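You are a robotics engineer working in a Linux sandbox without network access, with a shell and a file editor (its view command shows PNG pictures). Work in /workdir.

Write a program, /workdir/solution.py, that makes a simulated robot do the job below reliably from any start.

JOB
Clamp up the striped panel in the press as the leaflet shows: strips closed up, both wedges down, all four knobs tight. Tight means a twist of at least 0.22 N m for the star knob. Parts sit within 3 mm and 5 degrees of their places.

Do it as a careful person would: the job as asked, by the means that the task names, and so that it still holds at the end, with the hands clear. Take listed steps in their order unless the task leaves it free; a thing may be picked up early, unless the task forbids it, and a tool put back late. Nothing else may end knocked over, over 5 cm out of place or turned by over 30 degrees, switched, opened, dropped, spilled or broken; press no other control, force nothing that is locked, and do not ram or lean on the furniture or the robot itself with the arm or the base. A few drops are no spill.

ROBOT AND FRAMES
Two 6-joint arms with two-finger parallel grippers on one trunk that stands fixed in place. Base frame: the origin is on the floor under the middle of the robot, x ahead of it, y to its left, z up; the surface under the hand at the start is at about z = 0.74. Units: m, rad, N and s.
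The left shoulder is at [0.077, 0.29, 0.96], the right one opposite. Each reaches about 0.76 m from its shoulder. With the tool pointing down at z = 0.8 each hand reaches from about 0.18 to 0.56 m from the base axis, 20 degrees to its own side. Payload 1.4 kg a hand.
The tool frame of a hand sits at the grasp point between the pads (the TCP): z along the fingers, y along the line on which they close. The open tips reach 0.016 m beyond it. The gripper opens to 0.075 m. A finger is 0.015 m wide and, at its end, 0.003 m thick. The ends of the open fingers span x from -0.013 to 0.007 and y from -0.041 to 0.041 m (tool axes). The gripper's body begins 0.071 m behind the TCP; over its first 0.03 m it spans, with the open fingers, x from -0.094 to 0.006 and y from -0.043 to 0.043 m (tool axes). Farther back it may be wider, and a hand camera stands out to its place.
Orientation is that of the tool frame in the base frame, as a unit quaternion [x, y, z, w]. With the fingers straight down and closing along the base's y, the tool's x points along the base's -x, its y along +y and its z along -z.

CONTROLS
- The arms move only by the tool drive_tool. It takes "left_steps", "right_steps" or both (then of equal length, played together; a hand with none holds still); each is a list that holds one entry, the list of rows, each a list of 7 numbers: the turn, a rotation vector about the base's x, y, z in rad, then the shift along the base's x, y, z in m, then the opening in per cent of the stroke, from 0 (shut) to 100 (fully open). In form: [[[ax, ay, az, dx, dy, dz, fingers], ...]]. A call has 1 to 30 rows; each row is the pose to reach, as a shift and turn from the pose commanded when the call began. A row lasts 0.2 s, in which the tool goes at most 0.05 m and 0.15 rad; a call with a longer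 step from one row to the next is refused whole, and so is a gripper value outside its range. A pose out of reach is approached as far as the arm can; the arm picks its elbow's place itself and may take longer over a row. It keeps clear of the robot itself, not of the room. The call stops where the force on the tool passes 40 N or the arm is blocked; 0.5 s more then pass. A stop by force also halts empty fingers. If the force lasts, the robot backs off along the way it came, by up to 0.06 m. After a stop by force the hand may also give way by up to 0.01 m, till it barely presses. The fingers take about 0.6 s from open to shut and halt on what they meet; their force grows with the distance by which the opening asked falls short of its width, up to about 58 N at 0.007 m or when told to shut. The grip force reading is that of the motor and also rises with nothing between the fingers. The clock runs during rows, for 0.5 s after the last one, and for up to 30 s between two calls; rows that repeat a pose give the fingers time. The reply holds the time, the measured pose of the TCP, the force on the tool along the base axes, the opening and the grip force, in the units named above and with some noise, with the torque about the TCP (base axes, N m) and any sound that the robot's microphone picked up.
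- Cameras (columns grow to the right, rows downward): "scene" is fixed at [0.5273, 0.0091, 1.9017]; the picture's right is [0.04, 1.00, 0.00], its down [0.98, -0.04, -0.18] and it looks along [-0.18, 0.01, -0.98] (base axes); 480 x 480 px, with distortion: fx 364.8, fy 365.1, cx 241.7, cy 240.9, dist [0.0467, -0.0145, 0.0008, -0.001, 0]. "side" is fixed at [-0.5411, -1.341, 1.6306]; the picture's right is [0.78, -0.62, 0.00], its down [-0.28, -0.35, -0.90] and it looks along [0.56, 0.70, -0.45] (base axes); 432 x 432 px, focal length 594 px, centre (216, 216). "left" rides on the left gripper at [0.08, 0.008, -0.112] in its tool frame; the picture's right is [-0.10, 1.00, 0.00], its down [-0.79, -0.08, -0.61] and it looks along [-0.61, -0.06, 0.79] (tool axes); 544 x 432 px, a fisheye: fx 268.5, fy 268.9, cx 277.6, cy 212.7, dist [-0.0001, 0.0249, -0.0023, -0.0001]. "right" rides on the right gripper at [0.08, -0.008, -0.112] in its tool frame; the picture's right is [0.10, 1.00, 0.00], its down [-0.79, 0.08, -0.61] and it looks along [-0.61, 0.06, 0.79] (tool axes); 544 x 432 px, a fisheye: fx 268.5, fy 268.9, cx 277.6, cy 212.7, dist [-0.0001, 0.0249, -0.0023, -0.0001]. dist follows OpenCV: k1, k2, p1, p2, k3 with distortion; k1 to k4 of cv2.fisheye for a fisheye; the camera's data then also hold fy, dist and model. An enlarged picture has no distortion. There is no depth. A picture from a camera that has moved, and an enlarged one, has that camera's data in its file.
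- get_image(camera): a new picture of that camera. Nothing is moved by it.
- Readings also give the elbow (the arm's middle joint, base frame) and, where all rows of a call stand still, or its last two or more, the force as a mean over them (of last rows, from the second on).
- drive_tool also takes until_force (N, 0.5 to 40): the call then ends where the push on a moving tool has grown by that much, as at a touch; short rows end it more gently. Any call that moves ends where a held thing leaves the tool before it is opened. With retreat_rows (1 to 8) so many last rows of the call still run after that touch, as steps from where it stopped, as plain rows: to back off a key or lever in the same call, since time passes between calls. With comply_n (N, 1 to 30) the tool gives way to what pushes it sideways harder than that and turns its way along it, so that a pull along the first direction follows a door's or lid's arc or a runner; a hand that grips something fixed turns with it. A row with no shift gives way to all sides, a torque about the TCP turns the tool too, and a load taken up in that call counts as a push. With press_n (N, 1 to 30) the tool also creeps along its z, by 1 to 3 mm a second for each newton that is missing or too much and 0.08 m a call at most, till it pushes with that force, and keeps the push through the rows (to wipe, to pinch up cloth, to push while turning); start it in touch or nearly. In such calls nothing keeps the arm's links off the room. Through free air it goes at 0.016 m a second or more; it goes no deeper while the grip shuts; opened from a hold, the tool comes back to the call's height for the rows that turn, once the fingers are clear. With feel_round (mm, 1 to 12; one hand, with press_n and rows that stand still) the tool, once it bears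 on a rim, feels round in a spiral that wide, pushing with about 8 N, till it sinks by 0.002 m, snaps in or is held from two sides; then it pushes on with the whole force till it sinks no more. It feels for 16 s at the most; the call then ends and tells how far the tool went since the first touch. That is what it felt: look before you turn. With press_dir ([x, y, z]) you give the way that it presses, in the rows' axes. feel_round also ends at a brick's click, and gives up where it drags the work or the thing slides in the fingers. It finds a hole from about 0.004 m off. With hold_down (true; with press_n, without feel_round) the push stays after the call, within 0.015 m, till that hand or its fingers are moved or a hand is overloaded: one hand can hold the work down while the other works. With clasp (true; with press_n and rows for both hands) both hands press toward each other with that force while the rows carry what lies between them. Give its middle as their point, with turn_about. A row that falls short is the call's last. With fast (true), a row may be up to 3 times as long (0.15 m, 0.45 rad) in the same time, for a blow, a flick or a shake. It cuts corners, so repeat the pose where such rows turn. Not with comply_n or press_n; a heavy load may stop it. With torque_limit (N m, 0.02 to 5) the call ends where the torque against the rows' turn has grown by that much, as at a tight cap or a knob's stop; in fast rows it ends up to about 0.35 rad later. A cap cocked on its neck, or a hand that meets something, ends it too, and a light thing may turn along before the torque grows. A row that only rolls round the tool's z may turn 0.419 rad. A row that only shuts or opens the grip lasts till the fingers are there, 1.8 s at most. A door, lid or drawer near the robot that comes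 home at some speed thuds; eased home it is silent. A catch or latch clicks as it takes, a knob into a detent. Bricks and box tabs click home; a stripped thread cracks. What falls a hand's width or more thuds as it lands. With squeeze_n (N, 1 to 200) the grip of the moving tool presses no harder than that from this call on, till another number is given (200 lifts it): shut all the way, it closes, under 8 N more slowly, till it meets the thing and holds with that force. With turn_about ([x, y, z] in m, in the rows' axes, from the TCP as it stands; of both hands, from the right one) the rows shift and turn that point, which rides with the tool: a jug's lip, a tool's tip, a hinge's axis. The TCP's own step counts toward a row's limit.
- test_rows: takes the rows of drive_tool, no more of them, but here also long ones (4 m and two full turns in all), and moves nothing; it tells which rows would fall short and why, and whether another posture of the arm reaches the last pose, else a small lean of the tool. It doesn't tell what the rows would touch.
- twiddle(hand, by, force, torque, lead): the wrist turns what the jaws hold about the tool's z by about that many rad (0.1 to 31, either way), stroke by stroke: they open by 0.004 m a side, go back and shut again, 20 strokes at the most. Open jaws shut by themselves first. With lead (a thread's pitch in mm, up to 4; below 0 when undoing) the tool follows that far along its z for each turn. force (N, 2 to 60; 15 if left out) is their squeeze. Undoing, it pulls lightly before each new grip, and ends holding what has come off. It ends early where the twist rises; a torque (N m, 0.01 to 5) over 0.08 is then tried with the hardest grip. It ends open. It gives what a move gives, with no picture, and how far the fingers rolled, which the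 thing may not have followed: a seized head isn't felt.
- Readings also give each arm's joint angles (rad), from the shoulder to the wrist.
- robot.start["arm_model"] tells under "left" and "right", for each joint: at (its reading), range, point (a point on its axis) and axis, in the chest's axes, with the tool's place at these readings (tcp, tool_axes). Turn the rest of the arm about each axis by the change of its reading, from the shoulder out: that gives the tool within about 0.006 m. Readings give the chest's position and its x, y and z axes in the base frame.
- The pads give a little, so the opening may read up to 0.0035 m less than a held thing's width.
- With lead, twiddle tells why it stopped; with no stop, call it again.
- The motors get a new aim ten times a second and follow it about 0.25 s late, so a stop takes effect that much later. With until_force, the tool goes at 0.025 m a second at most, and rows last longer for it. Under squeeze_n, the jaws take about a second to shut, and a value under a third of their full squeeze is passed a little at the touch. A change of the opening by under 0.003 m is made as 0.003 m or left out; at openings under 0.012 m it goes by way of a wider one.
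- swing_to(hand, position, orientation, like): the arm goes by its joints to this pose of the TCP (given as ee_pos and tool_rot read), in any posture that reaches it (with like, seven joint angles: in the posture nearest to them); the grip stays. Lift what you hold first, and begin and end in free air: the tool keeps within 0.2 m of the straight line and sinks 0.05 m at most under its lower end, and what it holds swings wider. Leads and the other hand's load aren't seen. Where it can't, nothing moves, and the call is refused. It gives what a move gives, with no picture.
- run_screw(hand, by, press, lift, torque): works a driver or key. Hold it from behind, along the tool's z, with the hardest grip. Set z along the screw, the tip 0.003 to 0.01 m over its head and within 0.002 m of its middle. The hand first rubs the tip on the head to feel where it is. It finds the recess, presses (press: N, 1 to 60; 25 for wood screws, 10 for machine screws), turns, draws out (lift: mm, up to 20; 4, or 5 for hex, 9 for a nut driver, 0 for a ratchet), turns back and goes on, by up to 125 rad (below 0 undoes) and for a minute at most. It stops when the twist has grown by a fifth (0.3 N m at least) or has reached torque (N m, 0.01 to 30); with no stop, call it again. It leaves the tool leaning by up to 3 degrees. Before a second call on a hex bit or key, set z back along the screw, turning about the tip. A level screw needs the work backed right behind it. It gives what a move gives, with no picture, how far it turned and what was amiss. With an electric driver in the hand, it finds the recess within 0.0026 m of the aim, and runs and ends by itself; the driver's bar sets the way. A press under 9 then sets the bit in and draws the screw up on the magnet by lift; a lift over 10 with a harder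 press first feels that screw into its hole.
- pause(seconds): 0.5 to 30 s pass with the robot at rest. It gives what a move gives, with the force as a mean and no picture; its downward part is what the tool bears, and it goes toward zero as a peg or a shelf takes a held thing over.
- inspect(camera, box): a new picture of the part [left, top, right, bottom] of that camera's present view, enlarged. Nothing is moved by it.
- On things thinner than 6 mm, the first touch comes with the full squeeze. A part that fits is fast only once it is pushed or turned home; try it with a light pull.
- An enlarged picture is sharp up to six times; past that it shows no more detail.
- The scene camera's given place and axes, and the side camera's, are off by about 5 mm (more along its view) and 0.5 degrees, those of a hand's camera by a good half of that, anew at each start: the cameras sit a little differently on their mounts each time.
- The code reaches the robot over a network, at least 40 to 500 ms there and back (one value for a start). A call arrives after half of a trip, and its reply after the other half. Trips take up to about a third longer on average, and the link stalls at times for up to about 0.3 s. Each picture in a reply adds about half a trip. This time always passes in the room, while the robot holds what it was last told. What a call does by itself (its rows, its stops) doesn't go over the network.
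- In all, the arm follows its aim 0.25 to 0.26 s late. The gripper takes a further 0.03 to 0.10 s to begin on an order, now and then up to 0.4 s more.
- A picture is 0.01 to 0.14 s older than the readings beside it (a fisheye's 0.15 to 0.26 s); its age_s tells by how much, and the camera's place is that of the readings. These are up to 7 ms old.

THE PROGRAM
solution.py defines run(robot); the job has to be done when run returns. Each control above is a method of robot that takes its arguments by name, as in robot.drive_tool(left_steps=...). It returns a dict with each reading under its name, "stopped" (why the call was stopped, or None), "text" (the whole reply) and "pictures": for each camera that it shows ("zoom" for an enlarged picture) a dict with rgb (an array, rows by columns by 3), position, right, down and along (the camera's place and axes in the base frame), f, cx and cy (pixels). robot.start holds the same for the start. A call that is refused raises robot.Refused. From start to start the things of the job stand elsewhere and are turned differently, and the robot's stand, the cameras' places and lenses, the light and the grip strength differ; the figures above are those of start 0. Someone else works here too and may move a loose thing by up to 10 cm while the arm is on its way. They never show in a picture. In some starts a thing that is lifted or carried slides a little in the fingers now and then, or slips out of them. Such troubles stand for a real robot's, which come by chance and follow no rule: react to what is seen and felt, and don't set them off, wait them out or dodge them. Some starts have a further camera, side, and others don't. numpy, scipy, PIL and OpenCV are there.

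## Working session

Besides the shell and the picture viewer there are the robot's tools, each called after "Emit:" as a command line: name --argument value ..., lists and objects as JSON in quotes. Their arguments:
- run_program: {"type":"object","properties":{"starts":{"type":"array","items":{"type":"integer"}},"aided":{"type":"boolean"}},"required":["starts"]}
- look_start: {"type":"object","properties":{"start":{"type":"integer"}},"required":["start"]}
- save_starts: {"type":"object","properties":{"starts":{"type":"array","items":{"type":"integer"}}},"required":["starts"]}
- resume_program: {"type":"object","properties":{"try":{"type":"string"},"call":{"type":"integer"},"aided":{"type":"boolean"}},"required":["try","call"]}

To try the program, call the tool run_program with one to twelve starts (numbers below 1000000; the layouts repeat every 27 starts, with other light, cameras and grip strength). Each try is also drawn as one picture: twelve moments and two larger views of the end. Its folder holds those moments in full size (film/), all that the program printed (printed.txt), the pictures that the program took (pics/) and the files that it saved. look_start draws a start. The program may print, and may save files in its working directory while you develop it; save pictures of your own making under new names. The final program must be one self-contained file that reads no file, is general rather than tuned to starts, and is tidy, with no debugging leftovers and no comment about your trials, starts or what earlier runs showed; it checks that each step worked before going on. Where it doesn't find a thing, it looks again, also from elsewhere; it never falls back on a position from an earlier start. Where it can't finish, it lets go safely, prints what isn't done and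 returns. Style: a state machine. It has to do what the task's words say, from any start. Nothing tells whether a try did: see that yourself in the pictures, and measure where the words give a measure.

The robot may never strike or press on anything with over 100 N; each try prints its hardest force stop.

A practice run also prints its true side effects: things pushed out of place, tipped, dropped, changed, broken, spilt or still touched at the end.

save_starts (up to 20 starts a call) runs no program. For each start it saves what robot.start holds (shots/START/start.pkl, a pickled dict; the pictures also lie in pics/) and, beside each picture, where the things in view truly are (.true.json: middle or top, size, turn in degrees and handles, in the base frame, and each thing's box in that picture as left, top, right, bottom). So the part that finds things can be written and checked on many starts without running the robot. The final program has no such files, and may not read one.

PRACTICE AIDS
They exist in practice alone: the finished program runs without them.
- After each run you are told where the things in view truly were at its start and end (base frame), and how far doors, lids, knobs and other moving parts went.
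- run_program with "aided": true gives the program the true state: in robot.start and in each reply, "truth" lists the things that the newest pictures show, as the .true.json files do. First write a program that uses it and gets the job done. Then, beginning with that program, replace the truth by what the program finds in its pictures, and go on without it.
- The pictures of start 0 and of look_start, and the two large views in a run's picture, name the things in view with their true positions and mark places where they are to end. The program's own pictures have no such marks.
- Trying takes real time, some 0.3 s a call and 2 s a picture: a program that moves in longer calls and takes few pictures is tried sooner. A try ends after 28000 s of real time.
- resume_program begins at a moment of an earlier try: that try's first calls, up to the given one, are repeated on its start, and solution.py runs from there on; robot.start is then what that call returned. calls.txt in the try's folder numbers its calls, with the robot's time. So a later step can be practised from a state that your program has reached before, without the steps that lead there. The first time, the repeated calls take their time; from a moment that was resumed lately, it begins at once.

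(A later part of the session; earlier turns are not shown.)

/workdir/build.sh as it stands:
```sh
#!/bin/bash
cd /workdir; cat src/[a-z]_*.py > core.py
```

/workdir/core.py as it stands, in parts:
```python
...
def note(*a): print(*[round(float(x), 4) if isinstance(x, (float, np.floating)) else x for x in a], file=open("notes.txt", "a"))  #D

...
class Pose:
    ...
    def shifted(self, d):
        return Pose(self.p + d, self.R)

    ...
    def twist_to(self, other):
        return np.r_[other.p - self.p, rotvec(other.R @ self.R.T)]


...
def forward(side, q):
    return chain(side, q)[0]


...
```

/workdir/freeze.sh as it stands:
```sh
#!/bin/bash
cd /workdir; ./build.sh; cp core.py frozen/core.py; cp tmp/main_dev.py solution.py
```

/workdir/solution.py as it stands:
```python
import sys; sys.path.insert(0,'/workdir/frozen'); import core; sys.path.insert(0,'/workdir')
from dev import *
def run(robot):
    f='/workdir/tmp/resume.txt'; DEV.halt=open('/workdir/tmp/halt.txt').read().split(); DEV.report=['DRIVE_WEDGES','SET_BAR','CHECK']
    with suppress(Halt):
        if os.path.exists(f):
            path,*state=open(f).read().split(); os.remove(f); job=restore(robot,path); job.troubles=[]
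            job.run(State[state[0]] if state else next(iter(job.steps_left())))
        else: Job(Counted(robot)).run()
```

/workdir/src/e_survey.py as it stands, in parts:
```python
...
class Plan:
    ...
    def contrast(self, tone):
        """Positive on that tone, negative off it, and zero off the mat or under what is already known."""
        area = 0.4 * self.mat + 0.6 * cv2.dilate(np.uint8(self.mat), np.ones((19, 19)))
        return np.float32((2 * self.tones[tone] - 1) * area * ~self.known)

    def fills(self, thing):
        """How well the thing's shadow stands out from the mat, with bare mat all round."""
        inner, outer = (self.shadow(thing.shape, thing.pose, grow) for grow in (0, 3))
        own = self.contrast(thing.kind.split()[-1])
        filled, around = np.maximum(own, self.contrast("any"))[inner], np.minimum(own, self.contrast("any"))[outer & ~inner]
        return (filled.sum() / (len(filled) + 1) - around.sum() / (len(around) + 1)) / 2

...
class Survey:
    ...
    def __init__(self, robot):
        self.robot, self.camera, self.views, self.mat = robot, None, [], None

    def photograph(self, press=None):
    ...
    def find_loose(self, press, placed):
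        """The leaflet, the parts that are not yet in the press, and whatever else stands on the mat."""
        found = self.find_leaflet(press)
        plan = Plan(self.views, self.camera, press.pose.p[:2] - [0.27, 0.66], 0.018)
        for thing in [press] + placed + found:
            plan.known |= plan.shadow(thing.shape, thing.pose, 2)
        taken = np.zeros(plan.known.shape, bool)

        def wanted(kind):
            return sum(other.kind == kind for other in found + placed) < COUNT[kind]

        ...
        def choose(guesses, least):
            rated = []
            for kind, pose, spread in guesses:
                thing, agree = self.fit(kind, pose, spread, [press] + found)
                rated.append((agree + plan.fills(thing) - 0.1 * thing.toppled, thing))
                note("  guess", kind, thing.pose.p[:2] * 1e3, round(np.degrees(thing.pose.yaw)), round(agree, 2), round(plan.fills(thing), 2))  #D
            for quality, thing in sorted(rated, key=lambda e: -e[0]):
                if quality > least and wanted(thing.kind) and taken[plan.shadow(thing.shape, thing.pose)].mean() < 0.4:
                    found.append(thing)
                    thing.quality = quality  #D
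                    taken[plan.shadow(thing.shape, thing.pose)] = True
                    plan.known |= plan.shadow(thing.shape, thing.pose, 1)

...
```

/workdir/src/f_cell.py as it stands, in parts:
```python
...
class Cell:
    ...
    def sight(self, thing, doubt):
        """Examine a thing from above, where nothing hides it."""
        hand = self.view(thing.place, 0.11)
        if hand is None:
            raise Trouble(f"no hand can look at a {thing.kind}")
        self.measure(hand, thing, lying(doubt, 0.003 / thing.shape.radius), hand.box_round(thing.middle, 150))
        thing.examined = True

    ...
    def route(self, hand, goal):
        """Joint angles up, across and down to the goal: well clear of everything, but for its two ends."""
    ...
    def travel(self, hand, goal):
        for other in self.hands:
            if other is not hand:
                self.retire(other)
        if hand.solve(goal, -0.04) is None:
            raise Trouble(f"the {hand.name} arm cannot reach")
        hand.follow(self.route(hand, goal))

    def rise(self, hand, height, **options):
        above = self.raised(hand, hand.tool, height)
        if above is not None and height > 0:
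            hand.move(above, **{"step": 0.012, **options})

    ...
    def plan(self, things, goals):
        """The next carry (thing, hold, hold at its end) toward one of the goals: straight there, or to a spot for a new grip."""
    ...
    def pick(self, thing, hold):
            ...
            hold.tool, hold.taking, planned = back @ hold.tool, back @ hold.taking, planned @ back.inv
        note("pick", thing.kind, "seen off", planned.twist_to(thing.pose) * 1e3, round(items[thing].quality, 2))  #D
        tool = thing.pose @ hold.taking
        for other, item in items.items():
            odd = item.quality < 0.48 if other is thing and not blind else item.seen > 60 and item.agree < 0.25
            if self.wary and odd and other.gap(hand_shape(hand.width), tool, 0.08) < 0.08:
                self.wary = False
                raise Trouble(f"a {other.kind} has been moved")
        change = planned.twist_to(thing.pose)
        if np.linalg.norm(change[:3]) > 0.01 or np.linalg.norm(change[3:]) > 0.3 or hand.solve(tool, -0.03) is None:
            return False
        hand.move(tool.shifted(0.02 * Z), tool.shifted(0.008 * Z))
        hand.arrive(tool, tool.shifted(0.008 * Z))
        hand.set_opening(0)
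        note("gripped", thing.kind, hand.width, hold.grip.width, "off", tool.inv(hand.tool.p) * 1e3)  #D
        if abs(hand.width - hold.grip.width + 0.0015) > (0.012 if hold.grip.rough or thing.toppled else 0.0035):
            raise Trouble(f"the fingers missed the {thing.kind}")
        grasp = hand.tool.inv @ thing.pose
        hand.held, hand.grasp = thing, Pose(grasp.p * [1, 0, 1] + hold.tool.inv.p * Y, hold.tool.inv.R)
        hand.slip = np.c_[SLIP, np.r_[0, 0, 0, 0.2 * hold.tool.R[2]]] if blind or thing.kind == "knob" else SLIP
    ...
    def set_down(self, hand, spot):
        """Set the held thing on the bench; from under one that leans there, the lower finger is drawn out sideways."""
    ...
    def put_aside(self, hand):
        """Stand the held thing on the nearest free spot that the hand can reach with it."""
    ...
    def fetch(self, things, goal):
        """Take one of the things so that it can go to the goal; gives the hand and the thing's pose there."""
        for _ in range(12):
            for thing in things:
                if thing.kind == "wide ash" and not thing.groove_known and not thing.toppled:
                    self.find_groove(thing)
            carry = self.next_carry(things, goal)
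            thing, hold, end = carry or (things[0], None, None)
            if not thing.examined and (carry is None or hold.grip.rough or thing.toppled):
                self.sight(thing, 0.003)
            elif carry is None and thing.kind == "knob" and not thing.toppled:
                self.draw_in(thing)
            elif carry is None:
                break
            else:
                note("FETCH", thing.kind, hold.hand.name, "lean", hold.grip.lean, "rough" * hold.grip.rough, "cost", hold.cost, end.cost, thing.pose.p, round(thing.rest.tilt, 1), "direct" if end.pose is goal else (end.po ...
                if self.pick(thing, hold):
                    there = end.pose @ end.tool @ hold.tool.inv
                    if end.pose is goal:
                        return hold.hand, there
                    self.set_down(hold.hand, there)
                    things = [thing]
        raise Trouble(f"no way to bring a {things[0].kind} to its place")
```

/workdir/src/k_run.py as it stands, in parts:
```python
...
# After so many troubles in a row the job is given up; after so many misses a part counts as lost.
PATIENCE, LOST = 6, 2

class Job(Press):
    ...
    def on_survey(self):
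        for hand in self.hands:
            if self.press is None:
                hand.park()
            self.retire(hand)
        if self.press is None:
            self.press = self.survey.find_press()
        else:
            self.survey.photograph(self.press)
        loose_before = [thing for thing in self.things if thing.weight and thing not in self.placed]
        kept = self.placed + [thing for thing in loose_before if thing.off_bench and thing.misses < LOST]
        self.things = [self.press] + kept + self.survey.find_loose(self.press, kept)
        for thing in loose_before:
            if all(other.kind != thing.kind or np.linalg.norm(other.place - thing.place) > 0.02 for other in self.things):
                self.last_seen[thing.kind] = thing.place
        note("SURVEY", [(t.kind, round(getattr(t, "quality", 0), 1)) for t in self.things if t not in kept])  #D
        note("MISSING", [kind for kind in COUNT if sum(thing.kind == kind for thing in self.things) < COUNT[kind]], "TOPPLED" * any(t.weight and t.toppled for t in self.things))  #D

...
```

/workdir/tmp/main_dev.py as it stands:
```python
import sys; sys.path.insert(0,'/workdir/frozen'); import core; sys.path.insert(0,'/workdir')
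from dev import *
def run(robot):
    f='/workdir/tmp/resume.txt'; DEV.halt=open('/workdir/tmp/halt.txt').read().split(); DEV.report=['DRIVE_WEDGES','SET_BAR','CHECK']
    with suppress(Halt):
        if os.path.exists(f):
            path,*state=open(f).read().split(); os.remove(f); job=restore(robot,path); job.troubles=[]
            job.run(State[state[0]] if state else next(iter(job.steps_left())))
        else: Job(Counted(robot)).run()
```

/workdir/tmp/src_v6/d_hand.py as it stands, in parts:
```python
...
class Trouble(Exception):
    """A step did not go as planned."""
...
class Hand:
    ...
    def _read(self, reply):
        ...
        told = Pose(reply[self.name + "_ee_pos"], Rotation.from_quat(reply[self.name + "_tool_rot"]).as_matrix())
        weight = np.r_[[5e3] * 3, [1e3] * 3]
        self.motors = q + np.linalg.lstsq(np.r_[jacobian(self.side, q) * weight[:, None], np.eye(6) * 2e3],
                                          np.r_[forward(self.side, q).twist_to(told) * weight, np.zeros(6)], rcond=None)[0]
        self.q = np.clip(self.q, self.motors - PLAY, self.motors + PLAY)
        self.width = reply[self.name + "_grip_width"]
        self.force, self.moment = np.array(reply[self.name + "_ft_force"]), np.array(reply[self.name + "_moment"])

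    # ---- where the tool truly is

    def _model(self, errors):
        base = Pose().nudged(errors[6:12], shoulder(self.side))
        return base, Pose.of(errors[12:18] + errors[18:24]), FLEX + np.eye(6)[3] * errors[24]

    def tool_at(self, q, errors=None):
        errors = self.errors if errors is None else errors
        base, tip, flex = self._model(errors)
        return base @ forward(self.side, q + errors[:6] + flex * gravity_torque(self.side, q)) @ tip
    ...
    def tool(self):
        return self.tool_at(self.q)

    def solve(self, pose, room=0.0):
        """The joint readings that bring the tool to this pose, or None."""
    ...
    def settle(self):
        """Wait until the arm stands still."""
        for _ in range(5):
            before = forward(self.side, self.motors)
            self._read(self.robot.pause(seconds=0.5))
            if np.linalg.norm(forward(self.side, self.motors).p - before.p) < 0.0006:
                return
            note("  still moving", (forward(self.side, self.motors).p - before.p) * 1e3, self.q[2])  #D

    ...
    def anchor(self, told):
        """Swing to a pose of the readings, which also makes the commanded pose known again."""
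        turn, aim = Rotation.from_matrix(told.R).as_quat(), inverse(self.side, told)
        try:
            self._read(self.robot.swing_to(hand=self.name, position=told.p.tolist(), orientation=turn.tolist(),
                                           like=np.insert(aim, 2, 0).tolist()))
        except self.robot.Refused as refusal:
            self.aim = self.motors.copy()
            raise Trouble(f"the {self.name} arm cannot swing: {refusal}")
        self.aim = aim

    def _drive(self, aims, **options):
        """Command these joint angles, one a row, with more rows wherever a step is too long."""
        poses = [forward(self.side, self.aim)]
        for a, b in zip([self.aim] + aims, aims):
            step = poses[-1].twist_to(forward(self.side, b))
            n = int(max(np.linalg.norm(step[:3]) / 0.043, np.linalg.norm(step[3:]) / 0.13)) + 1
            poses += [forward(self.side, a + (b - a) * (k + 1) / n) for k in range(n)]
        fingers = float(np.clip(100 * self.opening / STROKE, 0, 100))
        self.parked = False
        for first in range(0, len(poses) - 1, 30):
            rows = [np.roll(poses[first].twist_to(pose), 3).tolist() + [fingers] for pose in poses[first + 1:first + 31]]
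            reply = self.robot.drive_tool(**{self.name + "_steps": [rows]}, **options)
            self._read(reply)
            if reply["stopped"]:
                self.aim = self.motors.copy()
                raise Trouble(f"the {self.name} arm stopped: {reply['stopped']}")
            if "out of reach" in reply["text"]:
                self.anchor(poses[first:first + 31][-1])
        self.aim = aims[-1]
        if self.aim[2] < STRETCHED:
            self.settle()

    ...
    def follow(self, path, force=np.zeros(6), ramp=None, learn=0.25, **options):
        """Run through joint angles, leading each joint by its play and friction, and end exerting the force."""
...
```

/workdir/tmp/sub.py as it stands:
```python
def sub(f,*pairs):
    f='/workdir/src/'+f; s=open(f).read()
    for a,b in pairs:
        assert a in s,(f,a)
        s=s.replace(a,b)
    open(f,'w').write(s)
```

```bash
cd /workdir/tmp && python - <<'E'
from sub import sub
sub('d_hand.py',
('''    # ---- where the tool truly is
''','''    def _heed(self, reply):
        """Take the readings of a call; after a stop the robot aims at where the arm has got to."""
        self._read(reply)
        if reply["stopped"] or "is now the measured one" in reply["text"]:
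            self.aim = self.motors.copy()
            raise Trouble(f"the {self.name} arm stopped: {reply['stopped']}")

    # ---- where the tool truly is
'''),
("self._read(self.robot.pause(seconds=0.5))","self._heed(self.robot.pause(seconds=0.5))"),
('''            self._read(self.robot.swing_to(''','''            self._heed(self.robot.swing_to('''),
('''            self._read(reply)
            if reply["stopped"]:
                self.aim = self.motors.copy()
                raise Trouble(f"the {self.name} arm stopped: {reply['stopped']}")
''','''            self._heed(reply)
'''))
sub('f_cell.py',
('''        hand.follow(self.route(hand, goal))

''','''        hand.follow(self.route(hand, goal))
        if np.linalg.norm(hand.tool.p - goal.p) > 0.015:
            note("ANCHOR")  #D
            hand.anchor(forward(hand.side, hand.aim))

'''),
('''        if hand is None:
            raise Trouble(f"no hand can look at a {thing.kind}")
''','''        if hand is None:
            thing.misses += 1
            raise Trouble(f"no hand can look at a {thing.kind}")
'''),
('''        change = planned.twist_to(thing.pose)
        if np.linalg.norm(change[:3]) > 0.01 or np.linalg.norm(change[3:]) > 0.3 or hand.solve(tool, -0.03) is None:
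            return False
''','''        change, reached = planned.twist_to(thing.pose), all(hand.solve(tool.shifted(h * Z), -0.01) is not None for h in (0, 0.02))
        if np.linalg.norm(change[:3]) > 0.005 or np.linalg.norm(change[3:]) > 0.3 or not reached:
            return False
'''),
('''                    there = end.pose @ end.tool @ hold.tool.inv
                    if end.pose is goal:
                        return hold.hand, there
                    self.set_down(hold.hand, there)
                    things = [thing]
''','''                    hand, there, things = hold.hand, end.pose @ end.tool @ hold.tool.inv, [thing]
                    if hand.solve(there @ hand.grasp.inv, -0.04) is None:
                        self.put_aside(hand)
                    elif end.pose is goal:
                        return hand, there
                    else:
                        self.set_down(hand, there)
'''))
sub('e_survey.py',
('''        own = self.contrast(thing.kind.split()[-1])
        filled, around = np.maximum(own, self.contrast("any"))[inner], np.minimum(own, self.contrast("any"))[outer & ~inner]
''','''        own, foreign = self.contrast(thing.kind.split()[-1]), self.contrast("any")
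        filled, around = np.maximum(own, foreign)[inner], (foreign if thing.kind == "wedge" else np.minimum(own, foreign))[outer & ~inner]
'''),
('''        self.robot, self.camera, self.views, self.mat = robot, None, [], None
''','''        self.robot, self.camera, self.views, self.mat, self.doubted = robot, None, [], None, []
'''),
('''        """The leaflet, the parts that are not yet in the press, and whatever else stands on the mat."""
''','''        """The leaflet, the parts not yet in the press, and whatever else is on the mat; places that gave trouble count for less."""
'''),
('''                rated.append((agree + plan.fills(thing) - 0.1 * thing.toppled, thing))
''','''                doubts = sum(np.linalg.norm(place - thing.place) < 0.05 for place in self.doubted)
                rated.append((agree + plan.fills(thing) - 0.1 * thing.toppled - 0.15 * doubts, thing))
'''))
sub('k_run.py',
("PATIENCE, LOST = 6, 2","PATIENCE, LOST = 10, 2"),
('''        kept = self.placed + ''','''        self.survey.doubted += [thing.place for thing in loose_before if thing.misses or thing.examined]
        kept = self.placed + '''))
E
cd /workdir; ./build.sh; (python tmp/s4.py 058_start302 058_start308 058_start309 058_start310 058_start311 058_start304 & python tmp/s4.py  058_start303 058_start306 058_start307 055_start291 055_start297 055_start296; wait); grep -v "guess\|still\|^  pic\|^move\|grasp change\|^CALL" runs/058_start308/notes.txt | grep -B5 "^TROUBLE" | cut -c1-250
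```

```text
058_start303/6 na2.0 wa1.9 nw1.9 b1.9 b1.9 nw1.9 na1.8 wa1.8 ww1.8 k1.7 k1.7 k1.6 k1.6[!knob 2mm -11] w1.9 w1.9  ['leaflet', 'stranger', 'stranger'] 10s
058_start306/9 na2.0 nw2.0 wa1.9 b1.9 b1.9 ww1.9 nw1.8 na1.8 wa1.6 k1.8 k1.7 k1.6 w1.9 w1.9 k1.4  ['leaflet', 'stranger', 'stranger'] 13s
058_start302/5 na2.0 nw1.9 b1.9 nw1.9 ww1.9 wa1.8 b1.8 na1.7 wa1.7 k1.8 k1.6 w1.9 k1.4[!knob 2mm 18] k1.3 w1.3  ['leaflet', 'stranger', 'stranger'] 27s
058_start307/10 nw2.0 na1.9 wa1.9 ww1.9 nw1.9 b1.9 b1.9 na1.8 wa1.7 k1.8 k1.8 k1.7 k1.6 w1.9 w1.9  ['leaflet', 'stranger', 'stranger'] 9s
058_start308/11 nw1.9 b1.9 ww1.9 b1.8 na1.8 na1.8 nw1.7 wa1.7 wa1.6 k1.8 k1.7 k1.7 k1.5[!knob 0mm -29] w1.9 w1.9  ['leaflet', 'stranger', 'stranger'] 11s
055_start291/21 b2.0 wa1.9 b1.9 nw1.9 wa1.9 na1.8 ww1.8 nw1.7 na1.7 k1.7 k1.7 k1.6 k1.5 w1.9 w1.9  ['leaflet', 'stranger', 'stranger'] 10s
055_start297/0 b2.0 na1.9 b1.9 na1.9 ww1.9 nw1.8 wa1.8 nw1.7 wa1.7 k1.7 k1.7 k1.6 w1.9 w1.6 k1.5  ['leaflet', 'stranger', 'stranger'] 16s
058_start309/12 nw2.0 wa1.9 ww1.9 b1.8 b1.8 na1.7 wa1.7 na1.7 nw1.3 k1.6[!knob 2mm 17] k1.6[!knob 2mm 8] k1.5 w1.9 w1.7 k1.4[!knob 1mm 28]  ['leaflet', 'stranger', 'stranger'] 26s
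055_start296/26 b2.0 na2.0 b1.9 wa1.9 nw1.9 nw1.8 ww1.8 wa1.8 na1.7 k1.7 k1.7 w1.9 w1.8 k1.7 k1.4[!knob 1mm -11]  ['leaflet', 'stranger', 'stranger', 'stranger'] 15s
058_start310/13 nw1.9 b1.9 ww1.9 wa1.9 nw1.9 b1.9 na1.8 wa1.8 na1.7 k1.8 k1.8 k1.7 k1.6[!knob 2mm -29] w1.9 w1.7  ['leaflet', 'stranger', 'stranger', 'stranger'] 11s
058_start311/14 b2.0 wa2.0 b2.0 ww2.0 na1.9 wa1.9 na1.8 nw1.8 nw1.6 k1.7 k1.7 k1.6 w1.9 w1.5 k1.3  ['leaflet', 'stranger', 'stranger'] 14s
058_start304/7 na2.0 nw1.9 ww1.9 b1.9 b1.8 na1.8 nw1.8 wa1.8 wa1.8 k1.7 k1.7[!knob 1mm 17] k1.6 k1.6[!knob 1mm 20] w1.9 w1.9  ['leaflet', 'stranger', 'stranger', 'stranger'] 10s
STATE SET_WEDGE 270 452.9
FETCH wedge right lean 0.15  cost 0 0 [ 0.33 -0.    0.74] 0.0 direct
  any rest wedge 0.0758 0.0348
  retry wedge 0.2717 0.0897
look right agree 0.8067 cam [0.68 1.64 0.36 2.22 0.86 0.78] [('press', 649, 0.82, 0.0), ('narrow walnut', 48, 1.0, 1.0), ('wide walnut', 48, 0.96, 0.84), ('narrow ash', 45, 0.98, 0.91), ('narrow ash', 50, 0.95, 0.7), ('narrow walnut', 45, 1.0, 1.0), 
TROUBLE the wedge is not where it was expected
--
FETCH knob right lean 0.93  cost 0 0 [ 0.73 -0.31  0.74] 0.0 direct
  any rest knob 0.3579 0.4068
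  retry knob 0.3579 0.4068
look right agree 0.5076 cam [ 0.26 -0.11  0.51 -0.2  -0.75  0.06] [('knob', 112, 0.46, 0.24), ('knob', 87, 0.57, 0.45)]
pick knob seen off [-7.5  -0.41  0.    0.    0.    0.  ] 0.35
TROUBLE a knob has been moved
--
STATE START_KNOB 604 907.8
FETCH knob right lean 0.72  cost 0.7724 0 [ 0.73 -0.31  0.74] 0.0 direct
  any rest knob 0.5522 0.38
look right agree 0.5324 cam [-0.26  0.2  -0.4   0.06  0.51  0.17] [('knob', 104, 0.55, 0.38), ('knob', 90, 0.51, 0.31)]
pick knob seen off [ 3.89 -2.45  0.    0.    0.    0.  ] 0.47
TROUBLE a knob has been moved
--
DRAW (0, 1.2, 1.5707963267948966) [ 0.    1.38  1.08 -0.64  1.46  1.56]
  retry knob 0.4259 0.1487
look right agree 0.4673 cam [-0.02 -0.04  0.01 -0.12 -0.15 -0.04] [('knob', 107, 0.47, 0.12)]
  retry knob 0.4 0.2274
look right agree 0.4 cam [ 0.04 -0.1   0.36 -0.13 -0.42 -0.05] [('knob', 110, 0.4, 0.23)]
TROUBLE the knob is not where it was expected
--
  retry knob 0.6217 0.056
look right agree 0.7469 cam [-0.26 -0.17 -1.07 -0.16  1.92 -1.05] [('press', 201, 0.8, 0.0), ('wide ash', 30, 0.93, 0.96), ('narrow walnut', 26, 0.92, 0.95), ('narrow ash', 17, 0.82, 0.86), ('wide ash', 23, 0.78, 0.75), ('wedge', 17, 0.76, 0.76), ('b
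  sunk 10.8412 [-0.2  0.   2. ]
  retry knob 0.0 0.0006
look right agree 0.6526 cam [ 0.3   0.05  0.46  2.05 -1.27 -0.68] [('press', 24, 0.77, 0.0), ('narrow ash', 11, 1.0, 1.0), ('wide walnut', 16, 1.0, 1.0), ('narrow ash', 16, 0.94, 0.93), ('narrow walnut', 16, 0.94, 0.96), ('wide ash', 22, 0.93, 0.89),
TROUBLE the knob is not seen in the fingers
```

```bash
cd /workdir && ./freeze.sh && cat tmp/halt.txt; cat tmp/resume.txt 2>/dev/null; wc -l src/*.py; ls runs | tail -5
```

```text
   338 src/a_base.py
    68 src/b_kin.py
   193 src/c_fit.py
   258 src/d_hand.py
     8 src/e_dev.py
   300 src/e_survey.py
   588 src/f_cell.py
   383 src/h_job.py
   164 src/k_run.py
  2300 total
058_start307
058_start308
058_start309
058_start310
058_start311
```

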